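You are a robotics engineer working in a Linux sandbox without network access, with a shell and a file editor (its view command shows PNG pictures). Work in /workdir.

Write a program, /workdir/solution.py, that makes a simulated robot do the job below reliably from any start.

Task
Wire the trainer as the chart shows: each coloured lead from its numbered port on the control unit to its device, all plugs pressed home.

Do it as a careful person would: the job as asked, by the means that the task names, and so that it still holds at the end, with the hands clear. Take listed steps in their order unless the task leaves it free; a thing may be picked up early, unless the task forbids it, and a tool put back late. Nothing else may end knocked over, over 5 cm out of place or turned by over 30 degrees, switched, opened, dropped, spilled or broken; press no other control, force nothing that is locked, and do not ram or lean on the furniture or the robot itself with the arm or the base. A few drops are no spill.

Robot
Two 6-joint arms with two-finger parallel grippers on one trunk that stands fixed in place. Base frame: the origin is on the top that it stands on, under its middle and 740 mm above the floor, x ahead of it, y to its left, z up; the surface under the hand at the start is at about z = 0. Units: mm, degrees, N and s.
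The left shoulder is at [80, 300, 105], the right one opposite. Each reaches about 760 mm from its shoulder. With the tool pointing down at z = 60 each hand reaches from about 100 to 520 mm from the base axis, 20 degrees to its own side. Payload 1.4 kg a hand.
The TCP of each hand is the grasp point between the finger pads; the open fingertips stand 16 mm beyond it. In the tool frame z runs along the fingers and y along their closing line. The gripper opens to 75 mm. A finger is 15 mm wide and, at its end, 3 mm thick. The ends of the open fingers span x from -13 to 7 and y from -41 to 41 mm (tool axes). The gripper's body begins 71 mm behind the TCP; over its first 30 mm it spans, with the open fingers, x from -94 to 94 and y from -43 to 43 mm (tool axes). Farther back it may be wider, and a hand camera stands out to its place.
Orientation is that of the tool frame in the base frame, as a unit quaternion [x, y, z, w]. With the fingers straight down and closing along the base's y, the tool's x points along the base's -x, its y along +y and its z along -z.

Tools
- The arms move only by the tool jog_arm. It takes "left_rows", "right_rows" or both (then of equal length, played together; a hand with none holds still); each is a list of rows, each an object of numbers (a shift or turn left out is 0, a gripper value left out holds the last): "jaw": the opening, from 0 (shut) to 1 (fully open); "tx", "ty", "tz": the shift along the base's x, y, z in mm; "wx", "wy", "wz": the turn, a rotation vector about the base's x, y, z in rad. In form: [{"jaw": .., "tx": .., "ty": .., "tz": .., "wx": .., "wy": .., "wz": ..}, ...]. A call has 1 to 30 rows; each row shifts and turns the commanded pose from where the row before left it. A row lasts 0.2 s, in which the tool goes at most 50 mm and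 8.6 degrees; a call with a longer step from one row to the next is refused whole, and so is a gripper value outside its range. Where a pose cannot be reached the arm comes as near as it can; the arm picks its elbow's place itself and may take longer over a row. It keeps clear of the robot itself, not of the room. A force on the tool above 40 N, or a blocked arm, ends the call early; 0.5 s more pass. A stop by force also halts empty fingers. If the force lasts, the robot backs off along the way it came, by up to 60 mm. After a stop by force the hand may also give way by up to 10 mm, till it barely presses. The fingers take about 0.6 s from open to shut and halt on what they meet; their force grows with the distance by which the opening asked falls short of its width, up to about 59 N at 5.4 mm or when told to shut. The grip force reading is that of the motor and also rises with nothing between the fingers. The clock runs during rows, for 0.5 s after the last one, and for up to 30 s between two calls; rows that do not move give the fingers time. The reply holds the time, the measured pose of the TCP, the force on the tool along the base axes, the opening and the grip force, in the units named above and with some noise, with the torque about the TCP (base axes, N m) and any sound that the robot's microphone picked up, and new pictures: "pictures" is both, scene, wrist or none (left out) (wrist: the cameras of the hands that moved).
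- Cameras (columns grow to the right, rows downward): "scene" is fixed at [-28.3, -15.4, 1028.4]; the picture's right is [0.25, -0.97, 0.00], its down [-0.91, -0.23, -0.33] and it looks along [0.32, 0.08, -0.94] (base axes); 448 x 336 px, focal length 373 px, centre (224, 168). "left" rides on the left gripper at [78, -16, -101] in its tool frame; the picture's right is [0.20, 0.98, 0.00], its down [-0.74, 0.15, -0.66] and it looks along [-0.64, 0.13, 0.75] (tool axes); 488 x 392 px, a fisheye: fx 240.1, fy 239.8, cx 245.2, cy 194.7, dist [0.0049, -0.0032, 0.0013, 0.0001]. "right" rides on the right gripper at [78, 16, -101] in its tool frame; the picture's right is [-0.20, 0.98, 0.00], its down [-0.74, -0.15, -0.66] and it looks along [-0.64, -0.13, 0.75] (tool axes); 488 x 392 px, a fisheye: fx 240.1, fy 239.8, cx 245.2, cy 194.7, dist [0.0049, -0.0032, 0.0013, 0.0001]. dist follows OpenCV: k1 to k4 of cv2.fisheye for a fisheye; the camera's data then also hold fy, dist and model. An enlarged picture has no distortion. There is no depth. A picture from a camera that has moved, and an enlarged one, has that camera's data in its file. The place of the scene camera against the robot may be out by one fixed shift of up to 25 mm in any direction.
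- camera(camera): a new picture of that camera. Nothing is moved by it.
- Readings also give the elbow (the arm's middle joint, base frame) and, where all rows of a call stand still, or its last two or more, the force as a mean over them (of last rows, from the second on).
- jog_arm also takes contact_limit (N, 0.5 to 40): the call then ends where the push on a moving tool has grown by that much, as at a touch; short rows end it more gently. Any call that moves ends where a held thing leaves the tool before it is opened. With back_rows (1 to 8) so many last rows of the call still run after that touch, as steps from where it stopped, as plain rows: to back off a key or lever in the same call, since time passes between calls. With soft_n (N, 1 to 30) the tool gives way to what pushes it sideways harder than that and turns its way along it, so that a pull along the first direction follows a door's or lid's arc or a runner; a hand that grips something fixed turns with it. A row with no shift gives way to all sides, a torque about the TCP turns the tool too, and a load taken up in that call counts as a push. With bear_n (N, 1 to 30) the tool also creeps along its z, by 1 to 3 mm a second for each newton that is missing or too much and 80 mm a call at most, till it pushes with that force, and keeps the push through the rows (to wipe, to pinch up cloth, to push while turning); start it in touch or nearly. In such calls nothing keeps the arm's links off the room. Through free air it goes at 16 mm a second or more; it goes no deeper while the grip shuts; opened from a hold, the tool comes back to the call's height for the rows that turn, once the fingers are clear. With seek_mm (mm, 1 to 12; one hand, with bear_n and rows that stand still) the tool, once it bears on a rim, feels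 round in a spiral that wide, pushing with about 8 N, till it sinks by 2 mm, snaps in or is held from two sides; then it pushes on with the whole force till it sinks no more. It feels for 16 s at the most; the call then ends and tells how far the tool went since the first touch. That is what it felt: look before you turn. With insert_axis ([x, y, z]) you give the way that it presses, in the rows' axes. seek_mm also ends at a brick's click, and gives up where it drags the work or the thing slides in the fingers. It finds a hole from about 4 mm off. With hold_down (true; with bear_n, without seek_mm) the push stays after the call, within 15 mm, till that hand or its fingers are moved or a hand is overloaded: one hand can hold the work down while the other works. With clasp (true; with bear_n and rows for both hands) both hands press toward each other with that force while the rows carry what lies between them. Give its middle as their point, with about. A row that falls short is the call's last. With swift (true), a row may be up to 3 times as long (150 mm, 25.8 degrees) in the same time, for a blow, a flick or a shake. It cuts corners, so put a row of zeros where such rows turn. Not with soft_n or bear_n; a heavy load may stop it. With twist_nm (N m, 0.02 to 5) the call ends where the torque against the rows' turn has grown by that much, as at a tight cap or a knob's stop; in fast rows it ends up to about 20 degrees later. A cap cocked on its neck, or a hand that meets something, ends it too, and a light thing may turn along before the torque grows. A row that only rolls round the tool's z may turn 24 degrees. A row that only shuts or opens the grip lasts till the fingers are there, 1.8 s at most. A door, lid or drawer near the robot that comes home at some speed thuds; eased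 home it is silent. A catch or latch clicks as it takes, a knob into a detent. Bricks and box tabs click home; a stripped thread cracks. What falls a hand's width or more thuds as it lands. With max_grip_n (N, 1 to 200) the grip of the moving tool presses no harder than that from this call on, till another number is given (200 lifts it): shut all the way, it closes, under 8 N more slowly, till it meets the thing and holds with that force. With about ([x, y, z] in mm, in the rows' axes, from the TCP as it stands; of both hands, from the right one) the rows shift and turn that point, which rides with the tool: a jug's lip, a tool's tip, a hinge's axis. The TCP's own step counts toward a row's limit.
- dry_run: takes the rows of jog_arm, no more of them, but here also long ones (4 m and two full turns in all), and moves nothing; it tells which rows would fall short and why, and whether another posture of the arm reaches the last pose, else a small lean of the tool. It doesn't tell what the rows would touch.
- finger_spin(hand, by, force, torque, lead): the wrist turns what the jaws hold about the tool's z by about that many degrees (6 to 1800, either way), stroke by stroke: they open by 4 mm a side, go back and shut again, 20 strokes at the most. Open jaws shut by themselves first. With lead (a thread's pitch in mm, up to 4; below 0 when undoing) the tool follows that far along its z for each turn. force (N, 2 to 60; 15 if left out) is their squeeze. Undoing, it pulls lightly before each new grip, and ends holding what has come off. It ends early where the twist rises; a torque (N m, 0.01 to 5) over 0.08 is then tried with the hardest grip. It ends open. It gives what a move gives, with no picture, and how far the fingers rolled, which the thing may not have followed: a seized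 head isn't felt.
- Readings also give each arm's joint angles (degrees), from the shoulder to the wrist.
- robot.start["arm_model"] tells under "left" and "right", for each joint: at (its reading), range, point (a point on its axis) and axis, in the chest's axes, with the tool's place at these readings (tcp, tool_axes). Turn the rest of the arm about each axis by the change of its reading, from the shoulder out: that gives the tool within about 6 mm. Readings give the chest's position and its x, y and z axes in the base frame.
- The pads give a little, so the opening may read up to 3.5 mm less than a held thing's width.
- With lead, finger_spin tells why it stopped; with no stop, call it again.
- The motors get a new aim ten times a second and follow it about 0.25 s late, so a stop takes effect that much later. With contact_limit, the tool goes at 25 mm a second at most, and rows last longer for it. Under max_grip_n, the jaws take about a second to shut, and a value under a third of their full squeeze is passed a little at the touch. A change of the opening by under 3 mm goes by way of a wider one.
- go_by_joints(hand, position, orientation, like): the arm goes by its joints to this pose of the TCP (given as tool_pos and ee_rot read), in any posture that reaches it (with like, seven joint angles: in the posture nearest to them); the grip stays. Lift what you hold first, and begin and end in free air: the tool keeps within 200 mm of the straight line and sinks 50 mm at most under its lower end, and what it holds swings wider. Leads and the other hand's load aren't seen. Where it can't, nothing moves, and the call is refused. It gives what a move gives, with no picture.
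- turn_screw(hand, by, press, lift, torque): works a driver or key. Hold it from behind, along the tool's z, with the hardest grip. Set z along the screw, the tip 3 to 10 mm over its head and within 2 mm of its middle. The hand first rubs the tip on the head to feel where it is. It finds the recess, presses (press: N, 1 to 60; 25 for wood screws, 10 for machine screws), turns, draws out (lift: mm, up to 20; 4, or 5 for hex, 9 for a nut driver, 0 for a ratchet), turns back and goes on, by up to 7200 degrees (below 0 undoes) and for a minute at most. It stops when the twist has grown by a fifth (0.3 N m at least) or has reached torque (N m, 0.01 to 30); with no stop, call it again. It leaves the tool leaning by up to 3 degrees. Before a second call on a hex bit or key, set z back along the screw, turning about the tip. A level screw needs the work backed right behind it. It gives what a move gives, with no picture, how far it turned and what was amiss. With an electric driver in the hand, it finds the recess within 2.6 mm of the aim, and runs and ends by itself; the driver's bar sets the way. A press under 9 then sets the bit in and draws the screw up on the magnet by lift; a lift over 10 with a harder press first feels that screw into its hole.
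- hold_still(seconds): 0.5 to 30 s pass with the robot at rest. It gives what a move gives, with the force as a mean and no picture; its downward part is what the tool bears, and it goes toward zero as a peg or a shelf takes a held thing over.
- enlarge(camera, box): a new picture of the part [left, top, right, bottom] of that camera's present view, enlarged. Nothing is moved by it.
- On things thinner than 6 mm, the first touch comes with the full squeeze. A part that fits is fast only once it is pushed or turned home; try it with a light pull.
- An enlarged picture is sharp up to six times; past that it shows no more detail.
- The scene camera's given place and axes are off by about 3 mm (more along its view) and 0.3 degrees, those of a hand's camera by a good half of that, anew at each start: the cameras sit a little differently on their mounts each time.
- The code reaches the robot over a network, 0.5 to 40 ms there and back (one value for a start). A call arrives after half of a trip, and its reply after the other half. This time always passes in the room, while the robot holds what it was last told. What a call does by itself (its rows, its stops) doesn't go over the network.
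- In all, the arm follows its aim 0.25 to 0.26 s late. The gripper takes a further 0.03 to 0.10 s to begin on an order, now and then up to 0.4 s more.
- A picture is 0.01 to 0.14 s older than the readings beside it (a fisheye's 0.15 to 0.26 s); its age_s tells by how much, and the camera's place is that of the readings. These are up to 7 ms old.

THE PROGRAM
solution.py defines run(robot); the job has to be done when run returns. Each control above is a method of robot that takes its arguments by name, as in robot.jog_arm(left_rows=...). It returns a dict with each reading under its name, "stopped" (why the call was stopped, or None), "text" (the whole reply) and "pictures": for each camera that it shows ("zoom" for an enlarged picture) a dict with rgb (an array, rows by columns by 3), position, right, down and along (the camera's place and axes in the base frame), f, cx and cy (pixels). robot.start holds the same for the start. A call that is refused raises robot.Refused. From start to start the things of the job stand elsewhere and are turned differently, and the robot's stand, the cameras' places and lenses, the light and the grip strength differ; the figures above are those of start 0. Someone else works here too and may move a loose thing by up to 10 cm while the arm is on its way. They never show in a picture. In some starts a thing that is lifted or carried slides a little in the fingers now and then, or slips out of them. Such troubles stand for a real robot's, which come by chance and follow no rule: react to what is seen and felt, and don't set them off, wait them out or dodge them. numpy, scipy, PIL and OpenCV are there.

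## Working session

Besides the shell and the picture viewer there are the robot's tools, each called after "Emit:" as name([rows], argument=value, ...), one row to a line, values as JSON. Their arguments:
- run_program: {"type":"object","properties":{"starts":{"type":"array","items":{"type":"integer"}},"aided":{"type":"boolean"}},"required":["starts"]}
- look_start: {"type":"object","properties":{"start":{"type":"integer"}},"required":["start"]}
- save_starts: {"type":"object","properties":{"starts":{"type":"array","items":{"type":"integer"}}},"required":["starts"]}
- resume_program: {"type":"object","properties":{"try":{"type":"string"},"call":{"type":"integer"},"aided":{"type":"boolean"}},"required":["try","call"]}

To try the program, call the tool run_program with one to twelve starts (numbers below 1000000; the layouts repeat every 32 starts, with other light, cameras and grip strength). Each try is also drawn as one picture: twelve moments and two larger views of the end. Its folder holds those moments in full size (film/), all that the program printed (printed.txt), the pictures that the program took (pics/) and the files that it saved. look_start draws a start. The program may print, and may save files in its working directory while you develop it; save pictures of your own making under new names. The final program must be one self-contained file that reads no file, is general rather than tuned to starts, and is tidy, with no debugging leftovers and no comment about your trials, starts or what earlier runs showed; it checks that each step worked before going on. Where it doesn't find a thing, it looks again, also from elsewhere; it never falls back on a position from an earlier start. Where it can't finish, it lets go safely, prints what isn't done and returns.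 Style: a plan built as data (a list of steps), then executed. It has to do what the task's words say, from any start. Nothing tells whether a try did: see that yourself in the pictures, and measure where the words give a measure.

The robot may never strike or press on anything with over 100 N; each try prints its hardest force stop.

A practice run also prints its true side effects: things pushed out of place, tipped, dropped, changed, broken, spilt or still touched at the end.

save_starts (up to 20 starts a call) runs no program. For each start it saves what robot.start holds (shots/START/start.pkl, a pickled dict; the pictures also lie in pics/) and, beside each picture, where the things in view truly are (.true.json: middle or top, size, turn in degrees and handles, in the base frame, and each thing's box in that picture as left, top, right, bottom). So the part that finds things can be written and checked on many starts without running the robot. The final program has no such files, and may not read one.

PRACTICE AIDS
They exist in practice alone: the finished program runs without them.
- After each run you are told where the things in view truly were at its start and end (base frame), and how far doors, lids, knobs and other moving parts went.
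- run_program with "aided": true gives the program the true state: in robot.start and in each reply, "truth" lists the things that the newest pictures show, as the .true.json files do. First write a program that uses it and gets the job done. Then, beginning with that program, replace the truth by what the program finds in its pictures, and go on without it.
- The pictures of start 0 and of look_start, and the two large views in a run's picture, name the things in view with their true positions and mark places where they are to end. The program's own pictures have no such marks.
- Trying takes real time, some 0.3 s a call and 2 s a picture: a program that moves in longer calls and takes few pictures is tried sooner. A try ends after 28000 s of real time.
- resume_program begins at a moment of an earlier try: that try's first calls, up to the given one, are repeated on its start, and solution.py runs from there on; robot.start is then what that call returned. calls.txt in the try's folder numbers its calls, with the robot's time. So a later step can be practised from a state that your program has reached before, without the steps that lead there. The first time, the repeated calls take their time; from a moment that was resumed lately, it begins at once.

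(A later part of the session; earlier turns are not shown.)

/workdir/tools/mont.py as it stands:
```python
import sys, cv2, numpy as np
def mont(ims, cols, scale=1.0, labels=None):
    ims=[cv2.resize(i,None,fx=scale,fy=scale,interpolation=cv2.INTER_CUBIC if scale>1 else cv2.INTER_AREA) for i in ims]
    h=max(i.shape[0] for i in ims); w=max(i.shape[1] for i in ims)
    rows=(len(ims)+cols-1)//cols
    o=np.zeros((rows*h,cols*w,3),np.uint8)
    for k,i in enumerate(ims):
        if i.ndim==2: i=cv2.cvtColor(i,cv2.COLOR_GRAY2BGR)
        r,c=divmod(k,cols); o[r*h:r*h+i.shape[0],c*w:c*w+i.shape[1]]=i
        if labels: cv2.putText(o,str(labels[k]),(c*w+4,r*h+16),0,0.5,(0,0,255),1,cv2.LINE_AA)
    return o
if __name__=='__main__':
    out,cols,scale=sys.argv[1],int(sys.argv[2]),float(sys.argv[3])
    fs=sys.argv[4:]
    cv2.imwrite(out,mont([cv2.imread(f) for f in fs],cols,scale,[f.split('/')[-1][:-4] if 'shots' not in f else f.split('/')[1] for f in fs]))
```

```bash
cd /workdir && cat src/c_arm.py src/e_hand.py src/g_view.py
```

```text
# ---------------------------------------------------------------- the arms

JOINTS = [0, 1, 3, 4, 5, 6]
DEAD_BAND = np.radians([0.45, 1.15, 1.0, 0.8, 0.8, 0.7])
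PLAY = np.radians([0.18, 0.1, 0.1, 0.09, 0.1, 0.06])
STIFFNESS = 1000 * np.array([80, 80, 80, 10, 10, 10.0])
LIMIT_MARGIN = np.radians(1.5)
FULL_OPENING = 75.0
FOOT_X, FOOT_TOP, FOOT_RADIUS = 28.0, 63.0, 109.0
ROW_KEYS = ("tx", "ty", "tz", "wx", "wy", "wz")


def tool_pose(x, y, z, yaw, tilt):
    """Fingers down, closing across the heading `yaw`, and swung ahead by `tilt`."""
    return placed(x, y, z, yaw, 180 - tilt)


class Arm:
    """Kinematics and motion of one arm. Poses are in the base frame, as the motors read them."""

    def __init__(self, robot, side):
        self.robot, self.side, self.sign = robot, side, 1 if side == "left" else -1
        model, chest = robot.start["arm_model"][side], np.array(robot.start["chest position"])
        self.zero = np.radians(model["at"])[JOINTS]
        self.limits = np.radians(model["range"])[JOINTS]
        self.pivots = np.array(model["point"])[JOINTS] + chest
        self.axes = unit(np.array(model["axis"])[JOINTS])
        self.home = frame(Rotation.from_matrix(np.array(model["tool_axes"]).T).as_matrix(), model["tcp"] + chest)
        self.mount = inverse(self.home) @ Picture(robot.start["pictures"][side]).reading
        self.joints, self.sounds, self.astray = self.zero, set(), False
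        self.note(robot.start)
        self.aim = self.motors
        self.lead = np.array([-DEAD_BAND, DEAD_BAND])

    def forward(self, joints):
        """The tool's pose and its Jacobian."""
        link, pivots, axes = np.eye(4), [], []
        for pivot, axis, angle in zip(self.pivots, self.axes, joints - self.zero):
            pivots.append(carry(link, pivot))
            axes.append(link[:3, :3] @ axis)
            rotation = turn(axis * angle)
            link = link @ frame(rotation, pivot - rotation @ pivot)
        pose = link @ self.home
        return pose, np.r_[np.cross(axes, pose[:3, 3] - pivots).T, np.transpose(axes)]

    def solve(self, pose, joints=None, margin=0.0):
        """Joint angles that come as near to a pose as their limits allow, and by how many mm they miss it."""
        low, high = (self.limits + (margin, -margin)).T
        joints = np.clip(self.zero if joints is None else joints, low, high)
        weights = np.array([1, 1, 1, 100, 100, 100.0])
        for _ in range(40):
            reached, slope = self.forward(joints)
            miss, slope = step_between(reached, pose) * weights, slope * weights[:, None]
            slope[:, np.where(slope.T @ miss < 0, joints <= low, joints >= high)] = 0
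            change = np.linalg.solve(slope.T @ slope + 20 * np.eye(6), slope.T @ miss)
            if abs(change).max() < 3e-6:
                break
            joints = np.clip(joints + change * min(1, 0.4 / abs(change).max()), low, high)
        return joints, np.linalg.norm(miss)

    def note(self, reply):
        pose = frame(Rotation.from_quat(reply[self.side + "_ee_rot"]).as_matrix(), reply[self.side + "_tool_pos"])
        self.motors = self.solve(pose, np.radians(reply[self.side + "_joint angles"])[JOINTS])[0]
        self.joints = np.clip(self.joints, self.motors - PLAY, self.motors + PLAY)
        self.opening = reply[self.side + "_grip_width"]
        self.sounds |= {sound for sound in ("snap", "pop") if sound in str(reply.get("heard"))}
        self.reply = reply

    def off_foot(self, pose, margin=0):
        """The shift that keeps the back of the hand's camera off the arm's own foot."""
        back = carry(pose, (114, -21 * self.sign, -94))
        away = back - (FOOT_X, self.pivots[0, 1], min(back[2], FOOT_TOP))
        return unit(away) * max(FOOT_RADIUS + margin - np.linalg.norm(away), 0)

    def play(self, rows):
        """Plays rows. After one that falls short the aim is only roughly known, which `astray` tells."""
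        for first in range(0, len(rows), 30):
            self.note(self.robot.jog_arm(**{self.side + "_rows": rows[first:first + 30]}))
            short = "out of reach" in self.reply["text"]
            if self.reply["stopped"] or short:
                self.aim, self.astray = self.motors, short
                return False
        return True

    def glide(self, aims, stride=25.0, rest=2):
        """Moves the aim through the poses of these joint angles, `stride` mm a row, as straight as the arm can."""
        def divided(poses, length):
            for start, end in itertools.pairwise(poses):
                step = step_between(start, end)
                count = int(max(np.linalg.norm(step[:3]), 240 * np.linalg.norm(step[3:])) / length) + 1
                yield from (shifted(start, step * part / count) for part in range(1, count + 1))
        goals = [self.forward(aim)[0] for aim in [self.aim, *aims]]
        way = goals[:1]
        for pose in divided(goals, stride):
            self.aim = self.solve(shifted(pose, self.off_foot(pose)), self.aim, LIMIT_MARGIN)[0]
            way.append(self.forward(self.aim)[0])
        steps = [step_between(a, b) for a, b in itertools.pairwise([way[0], *divided(way, 35.5)])]
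        return self.play([dict(zip(ROW_KEYS, step.tolist())) for step in steps] + [{"tx": 0.0}] * rest)

    def swing(self, joints):
        """Goes to these joint angles through free air, by the robot's own way where the straight one fails."""
        if not self.glide([joints], 35.0) or self.astray or abs(self.aim - joints).max() > 0.1:
            pose = self.forward(joints)[0]
            self.note(self.robot.go_by_joints(hand=self.side, position=pose[:3, 3].tolist(),
                                              orientation=Rotation.from_matrix(pose[:3, :3]).as_quat().tolist(),
                                              like=np.degrees(np.insert(joints, 2, 0)).tolist()))
            self.aim, self.astray = self.motors if self.reply["stopped"] else joints, False

    def led(self, joints, since):
        """The aim that brings the joints from `since` to these angles against their friction."""
        share = np.clip((joints - since) / np.radians(0.4) + 0.5, 0, 1)
        return joints + self.lead[0] + share * (self.lead[1] - self.lead[0])

    def steer(self, joints, stride=25.0):
        """One move to these joint angles. Learns from it by how much the aim has to lead each joint."""
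        before = self.joints
        if not self.glide([self.led(joints, before)], stride):
            return False
        lag = np.clip(self.aim - self.joints, -2.5 * DEAD_BAND, 2.5 * DEAD_BAND)
        for way, sign in enumerate((-1, 1)):
            self.lead[way] += 0.35 * (lag - self.lead[way]) * (sign * (self.joints - before) > np.radians(0.7))
        return True


# ---------------------------------------------------------------- the hands

FINGER_SECTIONS = [((7, -11), 5, 19), ((10, -28), 9, -14), ((10, -48), 28, -54), ((10, -48), 28, -75)]
FINGER_END = np.array([(5.5, 0.1, 16), (-5.3, 0.1, 16), (5.5, 3, 16), (-5.3, 2.5, 16),
                       (5.5, 0.1, 0), (-19.8, 0.1, 0), (5.5, 5.9, 0), (-19.8, 4.5, 0)])


class Hand(Arm):
    """An arm that keeps track of where its tool truly is in the trainer frame.

    A Kalman filter holds the trainer's pose in the base frame, each joint's offset and its sag under load.
    """

    def __init__(self, robot, side):
        super().__init__(robot, side)
        self.lens = Picture(robot.start["pictures"][side])
        self.trainer = self.errors = self.doubt = None
        self.seen_at, self.pictures = self.joints, []

    def offsets(self, joints, errors):
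        pose, slope = self.forward(joints)
        weight = carry(pose, [-40, 0, -130]) - pose[:3, 3]
        load = (slope[2] + np.cross(slope[3:].T, weight)[:, 2]) / [400, 400, 300, 100, 100, 100]
        return errors[6:12] + errors[12:] * load

    def tool(self, joints=None, errors=None):
        joints, errors = self.joints if joints is None else joints, self.errors if errors is None else errors
        return inverse(shifted(self.trainer, errors[:6])) @ self.forward(joints + self.offsets(joints, errors))[0]

    def joints_for(self, tool):
        """The joint readings at which the tool truly has this pose, and by how many mm they miss it."""
        joints, miss = self.solve(shifted(self.trainer, self.errors[:6]) @ tool, self.joints)
        return joints - self.offsets(joints - self.offsets(joints, self.errors), self.errors), miss

    def obstacles(self):
        """The corners of convex things that stand before the camera, in the tool's frame."""
        fingers = [[(x, side * (self.opening / 2 + y), z) for xs, thick, z in FINGER_SECTIONS[k:k + 2]
                    for x in xs for y in (-1.2, thick)] for side in (-1, 1) for k in range(3)]
        return fingers + [list(itertools.product((8, -90), (-48, 48), (-60, -130)))]

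    def hidden(self):
        """A mask of what these obstacles hide."""
        mask = np.zeros(self.lens.grey.shape, np.float32)
        for corners in map(np.array, self.obstacles()):
            pixels = self.lens.project(carry(inverse(self.mount), (corners[:, None] + corners).reshape(-1, 3) / 2))
            cv2.fillConvexPoly(mask, cv2.convexHull(pixels.astype(np.int32)), 1)
        return mask

    def enlarge(self, middle, half, balance):
        left, top = np.clip(np.round(middle - half), 0, self.lens.size - 2 * half).astype(int).tolist()
        reply = self.robot.enlarge(camera=self.side, box=[left, top, left + 2 * half, top + 2 * half])
        return Picture(reply["pictures"]["zoom"], balance)

    def shoot(self):
        self.note(self.robot.jog_arm(**{self.side + "_rows": [{"tx": 0.0}]}, pictures="wrist"))
        return Picture(self.reply["pictures"][self.side])

    def centre_camera(self):
        """Corrects the camera's place on the gripper by where it sees the fingertips against the table."""
        def edges(pose):
            fingers = [outline(pose, (FINGER_END + (0, self.opening / 2, 0)) * (1, side, 1), 0.5) for side in (-1, 1)]
            points, normals, tangents = map(np.vstack, zip(*fingers))
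            return [part[points[:, 2] > 5] for part in (points, normals, tangents)]
        whole = self.shoot()
        picture = self.enlarge(whole.project(carry(inverse(self.mount), (0, 0, 12))), 42, whole.balance)
        dark = -cv2.GaussianBlur(np.minimum(picture.rgb.max(2), 120), (0, 0), 1.0)
        fits = [fit_outlines(picture, dark, edges, inverse(self.mount), [2, 2, 2, 0.3, 0.3, 0.3],
                             (5, 4, 2.5, 1.5, 1, 0.7), inverse(self.mount) @ placed(y=y)) for y in (-3, 0, 3)]
        seen, share = max(fits, key=lambda fit: fit[1])
        if share > 0.7:
            self.mount = inverse(seen)
        return share > 0.7

    def find_trainer(self):
        """Searches the whole view for the trainer, and starts the filter anew if it is there."""
        whole = self.shoot()
        hidden = self.hidden()
        guesses = [placed(0, 0, SOCKET_Z, roll=roll) @ inverse(placed(x, 0, SOCKET_Z, yaw)) @ whole.reading
                   for x in range(380, 580, 20) for yaw in range(-12, 13, 4) for roll in (-4.5, -1.5, 1.5, 4.5)]
        loose = np.diag(np.r_[[20.0] * 3, np.radians([4] * 3)] ** 2)
        fits = [fit_face([whole], hidden, camera, loose, camera, (5, 4, 3, 2, 1.2, 0.7))
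                for camera in match_face(whole, hidden, guesses, 200, 50)[:5]]
        camera, _, agreeing, share = max(fits, key=lambda fit: fit[2])
        if agreeing < 120 or share < 0.5:
            return False
        trainer = whole.reading @ inverse(camera)
        self.trainer, self.errors = placed(trainer[0, 3], trainer[1, 3], 0, yaw_of(trainer)), np.zeros(18)
        self.doubt = np.diag(np.r_[[20.0] * 3, np.radians([0.7, 0.7, 3] + [2] * 6 + [1.5] * 6)] ** 2)
        return self.look(start=camera)

    def look(self, start=None, focus=None):
        """Takes pictures and corrects the filter by them.

        They are enlarged round `focus`, a point of the tool's frame, and where most of the trainer's face shows.
        """
        whole = self.shoot()
        hidden, expected = self.hidden(), self.tool() @ self.mount
        back = inverse(expected if start is None else start)
        pixels = whole.project(carry(back, FACE_POINTS))
        pixels = pixels[whole.shows(pixels) & (whole.sample(hidden, pixels[None])[0] == 0)]
        pixels = pixels[abs(pixels[:, 0] - whole.centre[0]) < 200]
        self.pictures = [whole]
        if focus is not None:
            self.pictures.append(self.enlarge(whole.project(carry(inverse(self.mount), focus)), 42, whole.balance))
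        while len(self.pictures) < 3 and len(pixels) > 8:
            near = abs(pixels[:, None] - pixels).max(2) < 66
            group = near[near.sum(1).argmax()]
            self.pictures.append(self.enlarge((pixels[group].min(0) + pixels[group].max(0)) / 2, 70, whole.balance))
            pixels = pixels[~group]

        moved = np.minimum(abs(self.joints - self.seen_at), 0.3)
        self.doubt[6:12, 6:12] += np.diag(np.radians(0.08) ** 2 + np.radians(0.4) ** 2 * moved / 0.3)
        self.seen_at = self.joints
        slope = np.stack([step_between(expected, self.tool(errors=self.errors + d) @ self.mount) / 1e-4
                          for d in np.eye(len(self.errors)) * 1e-4], 1)
        covariance = slope @ self.doubt @ slope.T
        fit = fit_face(self.pictures, hidden, expected, covariance, expected if start is None else start,
                       (4, 3, 2, 1.2, 0.7, 0.6))
        if fit[3] < 0.55:
            guesses = [shifted(expected, [x, 0, 0, roll, 0, yaw]) for x in (-10, 0, 10)
                       for roll in (-0.03, 0, 0.03) for yaw in (-0.03, 0, 0.03)]
            fit = max([fit] + [fit_face(self.pictures, hidden, expected, covariance, camera, (4, 3, 2, 1.2, 0.7, 0.6))
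                               for camera in match_face(whole, hidden, guesses, 30, 24)[:2]], key=lambda f: f[2])
        camera, left, agreeing, share = fit
        if agreeing < 16 or share < 0.5:
            return False
        gain = self.doubt @ slope.T @ np.linalg.inv(covariance)
        for _ in range(2):
            self.errors = self.errors + gain @ step_between(self.tool() @ self.mount, camera)
        self.doubt -= gain @ (covariance - left) @ gain.T
        return True

    def go(self, *tools, stride=25.0):
        """Moves through these poses of the tool, ending within a few mm of the last."""
        aims = [self.joints_for(tool)[0] for tool in tools]
        if len(aims) > 1 and not self.glide(aims[:-1], stride, 0):
            return False
        return self.steer(aims[-1], stride)

    def settle(self, tool, tolerance):
        """Adds to the aim what the joints still lack for this pose of the tool."""
        for _ in range(2):
            if np.linalg.norm(self.tool()[:3, 3] - tool[:3, 3]) > tolerance:
                self.glide([self.aim + self.joints_for(tool)[0] - self.joints], 6.0)


# ---------------------------------------------------------------- following the cables

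MAP_CORNER = np.array([-400.0, -465.0])
MAP_GRID = np.stack(np.meshgrid(np.arange(MAP_CORNER[0], -8), np.arange(MAP_CORNER[1], 465), [2.0]), -1)[:, :, 0]
PACE, BENDS = 5.0, np.linspace(-24, 24, 9)
BOOT_TINT = 0.4  # A black boot has no colour: it lies on top unless the other lead shows more than this.


def follow(tint, start, goal):
    """A cable's course over a map of its colour between two places: a beam search that bridges hidden stretches."""
    courses, scores, finished = start[None, None], np.zeros(1), []
    for left in np.arange(CABLE_LENGTH + 25, 0, -PACE):
        tips = np.repeat(courses[:, -1], len(BENDS), 0)
        tips[:, 2] += np.tile(BENDS, len(courses))
        tips[:, :2] += PACE * backward(tips)
        scores = (scores[:, None] - (BENDS / 34) ** 2).ravel() - 0.3
        scores += Picture.sample(tint, tips[None, :, :2] - MAP_CORNER + 0.5)[0]
        gaps = np.linalg.norm(tips[:, :2] - goal[:2], axis=1)
        order = np.argsort(0.2 * np.maximum(gaps - left, 0) - scores)
        cells = np.round(tips[order] / (4, 4, 15)) @ (1, 1e3, 1e6)
        kept = order[np.sort(np.unique(cells, return_index=True)[1])[:1200]]
        courses, scores = np.concatenate([courses[kept // len(BENDS)], tips[kept, None]], 1), scores[kept]
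        if left < 130:
            totals = scores - 0.5 * gaps[kept] - abs(wrapped(tips[kept, 2] - goal[2] + 180)) / 30
            finished.append((totals.max(), courses[totals.argmax(), :, :2]))
    return max(finished, key=lambda entry: entry[0])[1]


class Overview:
    """The fixed camera, which tells how the cables run and which passes over which."""

    def __init__(self, robot, trainer, plugs):
        """Finds the camera's true pose from where it sees the plugs that the hands have found."""
        self.robot, self.lens = robot, Picture(robot.camera(camera="scene")["pictures"]["scene"])
        self.back = inverse(self.lens.reading) @ trainer
        blobs = {colour: cv2.GaussianBlur(likeness(self.lens, colour), (0, 0), 1.5) for colour in HUES}
        for reach in (40, 6):
            shifts = np.stack(np.meshgrid(*[np.linspace(-reach, reach, 17)] * 3), -1).reshape(17, -1, 3)
            rated = []
            for yaw in np.linspace(-reach, reach, 9) / 10:
                seen = sum(self.lens.sample(blobs[ENDS[end][0]], self.pixels(carry(placed(yaw=yaw), pose[:3, 3]) + shifts))
                           for end, pose in plugs.items()) - (shifts ** 2).sum(2) / 2e4
                rated.append((seen.max(), placed(*shifts.reshape(-1, 3)[seen.argmax()], yaw)))
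            self.back = self.back @ max(rated, key=lambda entry: entry[0])[1]

    def pixels(self, points, picture=None):
        return (picture or self.lens).project(carry(self.back, points))

    def enlarge(self, xs, ys):
        """An enlarged picture of the table between these bounds, or else the whole view."""
        corners = np.clip(self.pixels(list(itertools.product(xs, ys, [0]))), 0, self.lens.size)
        box = np.r_[corners.min(0), corners.max(0)].astype(int)
        if min(box[2:] - box[:2]) < 20:
            return Picture(self.robot.camera(camera="scene")["pictures"]["scene"], self.lens.balance)
        return Picture(self.robot.enlarge(camera="scene", box=box.tolist())["pictures"]["zoom"], self.lens.balance)

    def boot_end(self, plug):
        """The place on the table's map at which a plug's cable is seen to begin."""
        eye, point = inverse(self.back)[:3, 3], carry(plug, (-BODY_LENGTH / 2 - BOOT_LENGTH, 0, 0))
        return np.r_[(eye + (point - eye) * (eye[2] - 2) / (eye[2] - point[2]))[:2], yaw_of(plug)]

    def courses(self, plugs):
        """Each cable's course from plug to plug, for the poses of all ends."""
        tints = np.zeros((len(CHART),) + MAP_GRID.shape[:2], np.float32)
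        for y in (-310, 0, 310):
            picture = self.enlarge((-350, -10), (y - 150, y + 150))
            pixels = self.pixels(MAP_GRID, picture)
            shown = picture.shows(pixels) & (abs(MAP_GRID[..., 1] - y) < 156)
            tints[:, shown] = [picture.sample(likeness(picture, colour), pixels)[shown] for colour, *_ in CHART]
        return [np.vstack([a[:2, 3], follow(cv2.GaussianBlur(np.pad(tint[:-1, :-1], (0, 1)), (0, 0), 1.2),
                                            self.boot_end(a), self.boot_end(b)), b[:2, 3]])
                for tint, a, b in zip(tints, plugs[::2], plugs[1::2])]

    def layout(self, plugs, loose):
        """How the leads lie, for the poses of all ends."""
        courses = self.courses(plugs)
        cables = [np.insert(course[np.linspace(0, len(course) - 1, 40).round().astype(int)], 2, SEEN_BLUR, 1)
                  for course in courses]
        places = np.array([(*plug[:2, 3], yaw_of(plug)) for plug in plugs])
        return Layout(places, loose, cables, *self.layering(courses, loose))

    def layering(self, courses, loose):
        """Looks closely at each crossing that involves a loose lead, and gives a layout's `under` and `links`."""
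        under, links, close_ups = np.zeros((len(CHART),) * 2, bool), np.zeros((len(CHART),) * 2, int), []
        for a, b in itertools.combinations(range(len(CHART)), 2):
            signs = crossings(courses[a], courses[b]) * loose.reshape(-1, 2)[[a, b]].any()
            for i, j in np.argwhere(signs):
                (start, end), (other_start, other_end) = courses[a][i:i + 2], courses[b][j:j + 2]
                share = np.linalg.solve(np.c_[end - start, other_start - other_end], other_start - start)[0]
                x, y = start + share * (end - start)
                spot = np.array([[(x + dx, y + dy, 2) for dx in (-1, 0, 1) for dy in (-1, 0, 1)]])
                picture = next((seen for seen in close_ups if seen.shows(self.pixels(spot, seen), 8).all()), None)
                if picture is None:
                    picture = self.enlarge((x - 70, x + 70), (y - 70, y + 70))
                    close_ups.append(picture)
                tint_a, tint_b = (max(picture.sample(likeness(picture, CHART[k][0]), self.pixels(spot, picture)).mean(),
                                      BOOT_TINT * (not 1 < at < len(courses[k]) - 3)) for k, at in ((a, i), (b, j)))
                lower, upper, sign = (b, a, signs[i, j]) if tint_a > tint_b else (a, b, -signs[i, j])
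                under[lower, upper] = True
                links[lower, upper] += sign
        return under, links
```

```bash
cd /workdir && cat src/b_face.py src/d_plug.py tools/dev.py tools/build.py tools/t_re.py
```

```text
# ---------------------------------------------------------------- the trainer's face

def face_labels():
    """Each label as middle y, middle z, half width and half height."""
    labels = {"unit": (0.0, SOCKET_Z + 47.9, 45.0, 7.0)}
    for name, y in SOCKET_Y.items():
        labels[name] = (y, SOCKET_Z + 22.9, 8.5, 8.5) if name.isdigit() else (y, SOCKET_Z + 25.9, 36.0, 7.0)
    return labels


def face_edges():
    """Points on the outlines of holes, rings and labels, with normals that point to the brighter side.

    BEAM has only the white COLOUR device beside it, so its ring has more points and its sides count too.
    """
    sides = list(itertools.product((-1, 1), range(13, 62, 3)))
    points = [(2, SOCKET_Y["BEAM"] + 39.55 * side, z) for side, z in sides]
    normals, wide = [(0, side, 0) for side, _ in sides], [True] * len(sides)
    for name, y in SOCKET_Y.items():
        circles = [(HOLE_R, 1, 12)]
        if name != "COLOUR":
            circles += [(RING_INNER_R, 1, 14), (RING_OUTER_R, -1, 24)]
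        for radius, side, count in circles:
            for angle in np.arange(0, count, 0.5 if name == "BEAM" else 1) * 2 * np.pi / count:
                way = np.array([0, np.cos(angle), np.sin(angle)])
                points.append((0, y, SOCKET_Z) + radius * way)
                normals.append(side * way)
                wide.append(radius != RING_INNER_R)
    for name, (y, z, width, height) in face_labels().items():
        if name == "COLOUR":
            continue
        for side in (-1, 1):
            across = np.linspace(-1, 1, 6 if name.isdigit() else 14) * (width - 1.5)
            upward = np.linspace(-1, 1, 6) * (height - 1.5)
            points += [(0, y + d, z + side * height) for d in across] + [(0, y + side * width, z + d) for d in upward]
            normals += [(0, 0, -side)] * len(across) + [(0, -side, 0)] * len(upward)
            wide += [True] * (len(across) + len(upward))
    return np.array(points, float), np.array(normals, float), np.array(wide)


def face_contrast(rgb, valid):
    """Fine brightness contrast and coarse yellow-blue contrast of a flattened picture."""
    def blurred(image, width):
        return cv2.GaussianBlur(image * valid, (0, 0), width) / (cv2.GaussianBlur(valid, (0, 0), width) + 1e-3)
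    level = np.log(rgb + 25)
    fine = blurred(level.mean(2), 0.7) - blurred(level.mean(2), 3)
    fine /= np.sqrt(blurred(fine ** 2, 5)) + 0.06
    tint = level[..., 0] - level[..., 2]
    return np.dstack([fine, np.clip(tint - np.median(tint), -0.8, 0.8) * 0.4]).astype(np.float32) * valid[..., None]


def face_grid(margin_y=0, margin_z=0):
    """Points 2 mm apart on the plane of the face."""
    y, z = np.meshgrid(np.arange(324 + margin_y, -325 - margin_y, -2.0), np.arange(94 + margin_z, 11 - margin_z, -2.0))
    return np.stack([0 * y, y, z], -1)


def face_pattern():
    """How the face looks from the front, and which points of face_grid belong to it."""
    _, y, z = np.moveaxis(face_grid(), -1, 0)
    rgb, solid = np.full(y.shape + (3,), 130, np.float32), np.zeros(y.shape, np.float32)
    paints = {"BEAM": (170, 130, 15), "COLOUR": (165, 165, 165), "MOTOR": (35, 35, 35), "VALVE": (25, 65, 120)}
    for middle, width, top, paint in [(0, 99, 92, (85, 88, 92))] + [(SOCKET_Y[n], 39, 71, p) for n, p in paints.items()]:
        box = (abs(y - middle) < width) & (z < top)
        rgb[box], solid[box] = paint, 1
    for middle, level, width, height in face_labels().values():
        rgb[(abs(y - middle) < width) & (abs(z - level) < height)] = 170
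        rgb[(abs(y - middle) < 0.65 * width - 2) & (abs(z - level) < 0.65 * height)] = 105
    for middle in SOCKET_Y.values():
        radius = np.hypot(y - middle, z - SOCKET_Z)
        rgb[(radius > RING_INNER_R) & (radius < RING_OUTER_R)] = 150
        rgb[radius < HOLE_R] = 40
    return face_contrast(rgb, solid), solid


FACE_POINTS, FACE_NORMALS, FACE_WIDE = face_edges()
FACE_PATTERN, FACE_SOLID = face_pattern()


def match_face(picture, hidden, guesses, margin_y, margin_z):
    """Slides the face's pattern over the picture from each guess; gives the camera poses, best first."""
    grid, rated = face_grid(margin_y, margin_z), []
    smooth = cv2.GaussianBlur(picture.rgb, (0, 0), 0.7)
    for guess in guesses:
        pixels = picture.project(carry(inverse(guess), grid))
        valid = picture.shows(pixels) * (1 - picture.sample(hidden, pixels))
        seen = face_contrast(picture.sample(smooth, pixels), valid.astype(np.float32))
        score = cv2.matchTemplate(seen, FACE_PATTERN, cv2.TM_CCORR)
        energy = cv2.matchTemplate((seen ** 2).sum(2), FACE_SOLID, cv2.TM_CCORR)
        score /= np.sqrt(np.abs(energy) + 100)
        row, column = np.unravel_index(score.argmax(), score.shape)
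        rated.append((score.max(), shifted(guess, [0, 2 * column - margin_y, 2 * row - margin_z])))
    return [camera for _, camera in sorted(rated, key=lambda entry: -entry[0])]


def fit_face(pictures, hidden, expected, covariance, camera, reaches):
    """Fits the camera's pose, from `camera` on, to the face's edges in pictures taken from one place.

    Returns the pose, its covariance, how many edge points agree with it, and their share of those in view.
    """
    for reach in reaches:
        chosen = FACE_WIDE | (reach < 1.6)
        points, normals = FACE_POINTS[chosen], FACE_NORMALS[chosen]
        local = carry(inverse(camera), points)
        ways = normals @ camera[:3, :3], np.cross(normals, [1, 0, 0]) @ camera[:3, :3]
        unseen = pictures[0].sample(hidden, pictures[0].project(local)[None])[0] < 0.01
        matches, in_view = [], 0
        for picture in sorted(pictures, key=lambda p: -p.focal[0]):
            pixels, across, scale, found = find_edges(picture, picture.grey, local, *ways, reach, 1.5)
            shown = unseen & picture.shows(picture.project(local), 6) & (scale > 0.25)
            unseen, in_view, use = unseen & ~shown, in_view + shown.sum(), shown & found
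            noise = np.hypot(0.3, 0.35 * max(reach - 0.6, 0) * scale)
            matches.append((picture, points[use], pixels[use], across[use] / noise[use, None]))

        def misfit(step):
            back = inverse(shifted(expected, step))
            return np.concatenate([((picture.project(carry(back, model)) - pixels) * across).sum(1)
                                   for picture, model, pixels, across in matches])
        step, rest, left = robust_fit(misfit, covariance, step_between(expected, camera), 0.3, 3)
        camera = shifted(expected, step)
    agreeing = int((abs(rest) < 2).sum())
    return camera, left, agreeing, agreeing / max(1, in_view)


# ---------------------------------------------------------------- plugs

HUES = {"red": 2.0, "yellow": 47.0, "green": 135.0, "blue": 218.0}
BODY_HALF, BODY_LENGTH, BODY_ROUND = 7.5, 30.0, 3.0
PIN_LENGTH, BOOT_LENGTH = 10.0, 11.0


def body_points():
    """The surface of a plug's body. A plug's frame lies in the body's middle, with x along the pin."""
    ways = np.unique(unit(np.array(list(itertools.product((0, 0.5, 1), repeat=3))[1:])).round(6), axis=0)
    corner = np.array([BODY_LENGTH / 2, BODY_HALF, BODY_HALF]) + BODY_ROUND * (ways - 1)
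    return np.vstack([corner * signs for signs in itertools.product((-1, 1), repeat=3)])


def round_points(*rings):
    """The surface of a round part of a plug, from pairs of x and radius."""
    angles = np.arange(24) * np.pi / 12
    return np.vstack([np.c_[np.full(24, x), radius * np.cos(angles), radius * np.sin(angles)] for x, radius in rings])


BODY = body_points()
BOOT = round_points((-BODY_LENGTH / 2, 4.3), (-BODY_LENGTH / 2 - BOOT_LENGTH, 2.9))


def likeness(picture, colour):
    """How much of a lead's colour each pixel has, whatever its shade: from 0 to 1."""
    hue, _, value = cv2.split(cv2.cvtColor(picture.rgb, cv2.COLOR_RGB2HSV))
    chroma = value - picture.rgb.min(2)
    off = abs(wrapped(hue - HUES[colour]))
    share = np.clip((chroma / (value + 25) - 0.08) / 0.27, 0, 1) * np.clip((30 - off) / 12, 0, 1)
    return cv2.GaussianBlur(share, (0, 0), 0.6)


def cover(shape, points):
    """A mask of the points' convex hull."""
    mask = np.zeros(shape, np.float32)
    cv2.fillConvexPoly(mask, cv2.convexHull(np.clip(16 * points, -2e5, 2e5).astype(np.int32)), 1, shift=4)
    return mask


def outline(pose, surface, spacing=1.0):
    """Points of a convex part's outline as a camera sees it in `pose`, with inward normals and tangents."""
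    seen = carry(pose, surface)
    order = cv2.convexHull((1000 * seen[:, :2] / seen[:, 2:]).astype(np.float32), returnPoints=False)[:, 0]
    corners = surface[np.r_[order, order[0]]]
    sight = unit(corners - inverse(pose)[:3, 3])
    run = np.r_[0, np.cumsum(np.linalg.norm(np.cross(np.diff(corners, axis=0), sight[1:]), axis=1) + 1e-6)]
    stops = np.arange(0, run[-1], spacing)
    side = np.searchsorted(run, stops, "right") - 1
    tangents = np.diff(corners, axis=0)[side]
    points = corners[side] + tangents * ((stops - run[side]) / np.diff(run)[side])[:, None]
    normals = unit(np.cross(tangents, sight[side]))
    normals *= np.sign(((surface.mean(0) - points) * normals).sum(1))[:, None]
    return points, normals, np.cross(sight[side], normals)


def lying_plugs(picture, camera, colour, around=(-200, 0), span=(260, 680)):
    """The plugs of one colour that lie on the table, each as its rating (about 1 if clearly seen) and pose."""
    x, y = np.meshgrid(*[middle + np.arange(-half, half) for middle, half in zip(around, span)])
    pixels = picture.project(carry(inverse(camera), np.stack([x, y, 0 * x + BODY_HALF], -1)))
    valid = (picture.shows(pixels) * (x < 4)).astype(np.float32)
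    tint = picture.sample(likeness(picture, colour), pixels) * valid
    value = picture.sample(picture.rgb.max(2), pixels)
    dark = np.clip(2.2 - 3.2 * value / np.median(value[valid > 0]), 0, 1) * valid * (1 - tint)
    left, found, window = tint.copy(), [], (80, 80)
    for _ in range(5):
        _, thickest, _, (column, row) = cv2.minMaxLoc(cv2.GaussianBlur(left, (0, 0), 5)[50:-50, 50:-50])
        if thickest < 0.5:
            break
        near = np.s_[row:row + 100, column:column + 100]
        middle = np.array([x[0, column + 50], y[row + 50, 0]])

        def shadow(pose, surface):
            rays = carry(pose, surface) - camera[:3, 3]
            return cover(window, camera[:2, 3] + rays[:, :2] * (BODY_HALF - camera[2, 3]) / rays[:, 2:] - middle + 40)
        rated = []
        for yaw in range(-180, 180, 10):
            pose = placed(*middle, BODY_HALF, yaw)
            body, boot = shadow(pose, BODY), shadow(pose, BOOT)
            if (camera[:2, 3] - middle) @ pose[:2, 0] > 0:
                boot *= 1 - body
            body *= 1 - boot
            rim = cv2.dilate(body, np.ones((7, 7))) - body
            score = cv2.matchTemplate(left[near], body / body.sum() - 0.7 * rim / rim.sum(), cv2.TM_CCORR)
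            score += 0.3 * cv2.matchTemplate(dark[near], boot / (boot.sum() + 8), cv2.TM_CCORR)
            _, best, _, at = cv2.minMaxLoc(score)
            rated.append((best, at, shifted(pose, np.subtract(at, 10)), body))
        best, at, pose, body = max(rated, key=lambda entry: entry[0])
        left[near][at[1]:at[1] + 80, at[0]:at[0] + 80] *= 1 - cv2.dilate(body, np.ones((5, 5)))
        left[row + 46:row + 55, column + 46:column + 55] = 0
        found.append((best, pose))
    return found


def tail_shows(picture, colour, pose):
    """How clearly a black boot and then the cable show behind a plug that has this pose before the camera."""
    def pixels(xs, ys, z):
        return picture.project(carry(pose, np.stack(np.meshgrid(xs, ys, [z]), -1)[:, :, 0]))
    value = picture.rgb.max(2)
    boot = picture.sample(value, pixels(np.arange(-24, -18), [-1, 0, 1], 1)) < 0.5 * np.median(value)
    cable = picture.sample(likeness(picture, colour), pixels(np.arange(-36, -28), np.arange(-6, 7), -1))
    return (boot.mean() + cable.max(0).mean()) / 2


def plug_edges(pose, held, roll):
    """The outlines of a plug's body and boot that a camera sees when the plug has this pose before it."""
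    body, boot = outline(pose, carry(placed(roll=roll), BODY), 0.7), outline(pose, BOOT, 0.7)
    eye = inverse(pose)[:3, 3]
    rays = body[0][:, None] + unit(eye - body[0])[:, None] * np.arange(1, 40)[:, None]
    behind = (rays[..., 0] < -BODY_LENGTH / 2) & (rays[..., 0] > -45)
    clear = ~(behind & (np.linalg.norm(rays[..., 1:], axis=2) < 4.6)).any(1)
    if held:
        clear &= (body[0][:, 0] < -11.5) | (abs(body[0][:, 1]) < 4.6)
    rays = boot[0][:, None] + unit(eye - boot[0])[:, None] * np.arange(1, 40)[:, None]
    bare = ~(abs(rays) < (BODY_LENGTH / 2, BODY_HALF, BODY_HALF)).all(2).any(1) & (boot[0][:, 0] > -25)
    return [np.vstack([a[clear], b[bare]]) for a, b in zip(body, boot)]


def fit_outlines(picture, image, edges, expected, spread, reaches, start=None):
    """Fits a thing's pose before the camera to its `edges`. `spread` is the doubt in the thing's own axes.

    Returns the pose and the share of its outlines that agree with it.
    """
    covariance = np.diag(np.r_[spread[:3], np.radians(spread[3:])] ** 2)
    step = np.zeros(6) if start is None else step_between(np.eye(4), inverse(expected) @ start)
    for reach in reaches:
        pose = expected @ shifted(np.eye(4), step)
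        points, normals, tangents = edges(pose)
        pixels, across, scale, found = find_edges(picture, image, carry(pose, points), normals @ pose[:3, :3].T,
                                                  tangents @ pose[:3, :3].T, reach, 0.8)
        across = across / np.hypot(0.4, (0.08 + 0.3 * (reach - 0.4)) * scale)[:, None]

        def misfit(trial):
            model = picture.project(carry(expected @ shifted(np.eye(4), trial), points[found]))
            return ((model - pixels[found]) * across[found]).sum(1)
        step, rest, _ = robust_fit(misfit, covariance, step, 0.3, 3)
    return expected @ shifted(np.eye(4), step), (abs(rest) < 2).sum() / len(points)


def fit_plug(picture, expected, spread, held=False, roll=0, reaches=(2.5, 1.8, 1.2, 0.8, 0.5, 0.4)):
    image = cv2.GaussianBlur(picture.rgb - 0.6 * picture.rgb.mean(2, keepdims=True), (0, 0), 1.0)
    return fit_outlines(picture, image, lambda pose: plug_edges(pose, held, roll), expected, spread, reaches)

# ---- development wrapper
import pickle, time, traceback
np.set_printoptions(precision=1,suppress=True,linewidth=200)
DEG=np.array([1,1,1,57.3,57.3,57.3])
LOG=open('log.txt','w'); T0=time.time(); NPIC=[0]
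def log(*a): print(*a,file=LOG,flush=True)
def ypr(W): return Rotation.from_matrix(W[:3,:3]).as_euler('ZYX',degrees=True)
def ps(W): return None if W is None else f"({W[0,3]:.1f},{W[1,3]:.1f},{W[2,3]:.1f}|{yaw_of(W):.0f}"+(f" p{ypr(W)[1]:.0f} r{ypr(W)[2]:.0f})" if 5<abs(ypr(W)[1:]).max()<120 else ")")
class Rec:
    def __init__(s,r): s.r=r; s.start=r.start; s.Refused=r.Refused; s.n=0; s.t=0; s.last=r.start
    def __getattr__(s,n):
        def f(**kw):
            r=getattr(s.r,n)(**kw); s.n+=1; s.t=r.get('time_s',s.t); NPIC[0]+=len(r.get('pictures') or {}); s.last=r
            if r.get('stopped'): log('   STOP',s.n,r['stopped'][:150])
            h=[l for l in r['text'].split('\n') if 'heard' in l]
            if h: log('   ',s.n,h)
            if 'out of reach' in r['text']: log('   SHORT',s.n,[l for l in r['text'].split('\n') if 'out of reach' in l][0][-110:],r['left_tool_pos'],r['right_tool_pos'])
            return r
        return f
SHOTS=[]; TILES=[]; CROPS=[]; STATES=[]
def flatten(o,pics,xs,ys):
    y,x=np.meshgrid(ys,xs); g=np.stack([x,y,0*x+2],-1); out=np.zeros(x.shape+(3,),np.float32)
    for p in pics:
        px=o.pixels(g,p); m=p.shows(px); out[m]=p.sample(p.rgb,px)[m]
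    return out.clip(0,255).astype(np.uint8)[...,::-1].copy()
def grid(ims,n,f):
    rows=ims+[0*ims[0]]*(-len(ims)%n); cv2.imwrite(f,np.vstack([np.hstack(rows[k:k+n]) for k in range(0,len(rows),n)]))
def snap(o,label):
    im=flatten(o,TILES[:3],np.arange(60,-380,-1.5),np.arange(420,-420,-1.5)); cv2.putText(im,label,(4,14),0,0.45,(0,0,255),1,cv2.LINE_AA); SHOTS.append(im); TILES.clear()
    grid(SHOTS,3,'steps.png')
def _top(o,picture,x,y,a,b,ta,tb):
    im=flatten(o,[picture],x+np.arange(20,-20,-.5),y+np.arange(20,-20,-.5)); im[39:41,39:41]=255
    cv2.putText(im,f'{len(SHOTS)}{CHART[a if ta>tb else b][0][0]} {abs(ta-tb):.1f}',(1,10),0,0.4,(0,0,0),1,cv2.LINE_AA); CROPS.append(im); grid(CROPS,20,'crossings.png')
_fp=fit_plug
def fit_plug(*a,**k):
    r=_fp(*a,**k); fit_plug.share=r[1]; return r
_ff=fit_face
def fit_face(*a,**k):
    r=_ff(*a,**k); fit_face.last=f'F{r[2]}/{r[3]:.2f}'; return r
def wrap(cls,name,after):
    f=getattr(cls,name)
    def g(self,*a,**k):
        r=f(self,*a,**k); after(self,r,*a,**k); return r
    setattr(cls,name,g)
wrap(Worker,'see_held',lambda s,W:log('    held',s.robot.n,'tip',carry(W,TIP),'ypr',ypr(W),'in hand',s.held[:3,3],f'{ypr(placed(0,0,0,0,145)@s.held)[1]:.1f} sh {fit_plug.share:.2f} w {s.opening}',fit_face.last))
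wrap(Worker,'make_out',lambda s,W,p,c,g:log('    out',s.robot.n,s.side[0],c,ps(g),'->',ps(W[0]),f'{W[1]:.2f}'))
wrap(Worker,'set_jaws',lambda s,r,o:s.trainer is None or log('    jaws',s.robot.n,o,s.opening,ps(s.tool())))
wrap(Worker,'depth_in',lambda s,r,so,c:log('    depth',s.robot.n,s.side[0],so,c,f'{r:.1f}',fit_face.last))
wrap(Worker,'others_in_the_way',lambda s,r,*a:r and log('    IN THE WAY',s.robot.n))
wrap(Hand,'look',lambda s,r,*a,**k:r or log('    LOOK FAILED',s.robot.n,s.side,fit_face.last,ps(s.tool())))
wrap(Hand,'centre_camera',lambda s,r:log('  centre',s.robot.n,s.side,r,s.mount[:3,3]))
wrap(Hand,'find_trainer',lambda s,r:log('  trainer',s.robot.n,s.side,r,ps(s.trainer),fit_face.last))
def show(p): return f"{p.hand.side[0].upper()}:{ENDS[p.end][0][0]}"+(ENDS[p.end][1][:2] if p.action!='lay down' else f"{'lr'[p.end%2]}({p.target[0]:.0f},{p.target[1]:.0f},{p.target[2]:.0f})")+('!' if p.action=='press home' else '')+('' if p.hold==WORK_HOLD else str(tuple(p.hold)))
LAST=['start']
def _surveyed(b,r):
    h=b.hands[0]
    log('  survey',h.robot.n,' '.join(f"{ENDS[e][0][0]}{'lr'[e%2]}{ps(p)}" for e,p in b.plugs.items()),'| in',' '.join(f'{e}:{d:.1f}' for e,d in b.depths.items()))
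    log('  layers',' '.join(f'{CHART[a][0][0]}<{CHART[c][0][0]}:{b.layout.links[a,c]}' for a,c in np.argwhere(b.layout.under)))
    STATES.append(dict(layout=tuple(b.layout),trainers=[(h.trainer,h.errors) for h in b.hands],setbacks=b.setbacks.copy(),detours=b.detours.copy())); pickle.dump(STATES,open('states.pkl','wb'))
    snap(b.overview,f'{len(SHOTS)} {LAST[0]}')
wrap(Bench,'survey',_surveyed)
wrap(Overview,'enlarge',lambda s,r,*a:TILES.append(r))
wrap(Bench,'make_plan',lambda b,r:log('PLAN',' '.join(map(show,r))))
def _logged(name):
    f=getattr(Bench,name)
    def g(b,step):
        r=step.hand.robot; LAST[0]=show(step); log('STEP',len(SHOTS),show(step),'call',r.n,'pic',NPIC[0],f't {r.t:.0f} real {time.time()-T0:.0f}')
        try: f(b,step)
        except Trouble as t: log('  TROUBLE',r.n,t); LAST[0]+=' FAIL'; raise
    setattr(Bench,name,g)
_logged('move_plug'); _logged('press_again')
_gr=Worker.grasp
def _grasp(s,plug,hold,rolled): log('    grasp',s.robot.n,'pic',NPIC[0],ps(plug@grip(hold))); _gr(s,plug,hold,rolled)
Worker.grasp=_grasp
_ex=Bench.execute
def _execute(b,plan):
    if len(SHOTS)>32: raise Trouble('dev limit')
    _ex(b,plan)
Bench.execute=_execute
_run=run
def run(robot):
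    r=Rec(robot)
    try: _run(r)
    except Exception: log(traceback.format_exc()); print(traceback.format_exc()[-100:])
    log('END calls',r.n,'t',r.t,'pics',NPIC[0],f'real {time.time()-T0:.0f}'); print('steps',len(SHOTS)-1,'pics',NPIC[0])
import glob,sys
src=''.join(open(f).read() for f in sorted(glob.glob('/workdir/src/*.py')))
open('/workdir/tools/core.py','w').write(src)
if sys.argv[1:]==['tools/dev.py']: src=src.replace('                lower, upper, sign =','                _top(self,picture,x,y,a,b,tint_a,tint_b)\n                lower, upper, sign =')
if len(sys.argv)>1: open('/workdir/solution.py','w').write(src+(open(sys.argv[1]).read() if sys.argv[1]!='final' else ''))
from ld import *
import core
from t_plan import show
def one(a):
    run,k=a.split(':'); s=int(run.split('start')[1])%32
    st=pickle.load(open(f'/workdir/runs/{run}/states.pkl','rb'))[int(k)]
    class R: start=pickle.load(open(f'/workdir/shots/{s}/start.pkl','rb'))
    hands=[Worker(R,k,{}) for k in ('left','right')]
    for h,(t,e) in zip(hands,st['trainers']): h.trainer,h.errors=t,e
    t=time.time(); P=Planner(hands,Layout(*st['layout']),st['setbacks'],st['detours']); plan=P.plan()
    return f"{a} n{len(plan)} c{P.cost:.1f} t{time.time()-t:.0f} {show(plan)}"
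if __name__=='__main__':
    import multiprocessing as mp
    for r in mp.Pool(2).imap(one,sys.argv[1:]): print(r,flush=True)
```

```bash
cd /workdir && cat tools/st.py tools/t_draw.py tools/ld.py | head -80; python3 - <<'E'
import cv2,numpy as np,glob,os
ims=[]
for r in ['037_start0','037_start1','038_start4','037_start5','038_start9','038_start12','038_start16','038_start18','037_start19','038_start22','038_start23','038_start24','038_start25','038_start27','038_start30','038_start31']:
    im=cv2.imread(f'runs/{r}/steps.png'); h=294; w=560
    t=im[:h,:w].copy(); cv2.putText(t,r[4:],(200,14),0,0.5,(0,0,255),1,cv2.LINE_AA); ims.append(cv2.resize(t,None,fx=.8,fy=.8,interpolation=cv2.INTER_AREA))
cv2.imwrite('view/a.png',np.vstack([np.hstack(ims[k:k+4]) for k in range(0,16,4)]))
E
```

```text
import sys,cv2,numpy as np
im=cv2.imread(f'/workdir/runs/{sys.argv[1]}/steps.png'); H,W=294,560
out=sys.argv.pop() if sys.argv[-1].isalpha() else 'a'
ks=[int(k) for k in sys.argv[2:]] or range(im.shape[0]//H*3)
t=[im[k//3*H:k//3*H+H,k%3*W:k%3*W+W][:255,30:530].copy() for k in ks]
for a,k in zip(t,ks): a[:17,:230]=np.where((im[k//3*H:k//3*H+17,k%3*W:k%3*W+230]@[1,1,-1]<-60)[...,None],0,255)
t=[a for a in t if a[20:].any()]; t+=[0*t[0]]*(-len(t)%5)
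o=np.vstack([np.hstack(t[k:k+5]) for k in range(0,len(t),5)])
cv2.imwrite(f'/workdir/view/{out}.png',cv2.resize(o,None,fx=.68,fy=.68,interpolation=cv2.INTER_AREA))
from t_plan import *
COL=[(40,40,220),(0,190,230),(220,90,30),(50,160,40)]
def draw(L,label):
    im=np.full((115,222,3),235,np.uint8)
    f=lambda p:(int((111-p[1]/3)*16),int((12-p[0]/3)*16))
    for k in np.argsort(-L.under.sum(1),kind='stable'):
        c=L.cables[k]
        for a,b in zip(c,c[1:]): cv2.line(im,f(a),f(b),COL[k],1,cv2.LINE_AA,4)
        for e in (2*k,2*k+1): cv2.circle(im,f(L.places[e]),48,COL[k],-1 if L.loose[e] else 1,cv2.LINE_AA,4)
    cv2.putText(im,label,(1,112),0,.36,(0,0,0),1,cv2.LINE_AA); im[:,-1]=0; im[-1]=0
    return im
def one(s):
    hands,L=setup(s); P=Planner(hands,L,collections.Counter(),collections.Counter())
    paid={}; g=P.grow
    def grow(d):
        for n in g(d): paid[id(n.steps[-1])]=(n.paid-d.paid,n); yield n
    P.grow=grow
    t=time.time(); plan=P.plan(int(sys.argv[1]))
    ims=[draw(L,f'start {s} {P.cost:.1f} {time.time()-t:.0f}s')]+[draw(p.outcome,show([p])[:18]+f' {paid[id(p)][0]:.1f}') for p in plan]
    ims=(ims+[0*ims[0]]*16)[:16]
    return np.vstack([np.hstack(ims[:8]),np.hstack(ims[8:])])
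if __name__=='__main__':
    import multiprocessing as mp
    cv2.imwrite('/workdir/view/a.png',np.vstack(mp.Pool(2).map(one,map(int,sys.argv[2:]),1)))
import sys,pickle,glob,json,time
sys.path.insert(0,'/workdir/tools')
from core import *
from mont import mont
np.set_printoptions(precision=2,suppress=True,linewidth=200)
DEG=np.array([1,1,1,57.3,57.3,57.3])
def pic(d):
    p=Picture.__new__(Picture); p.__dict__.update(d); return p
def bgr(p): return np.clip(p.rgb[...,::-1],0,255).astype(np.uint8)
def flip(im): return im[::-1,::-1].copy()
```

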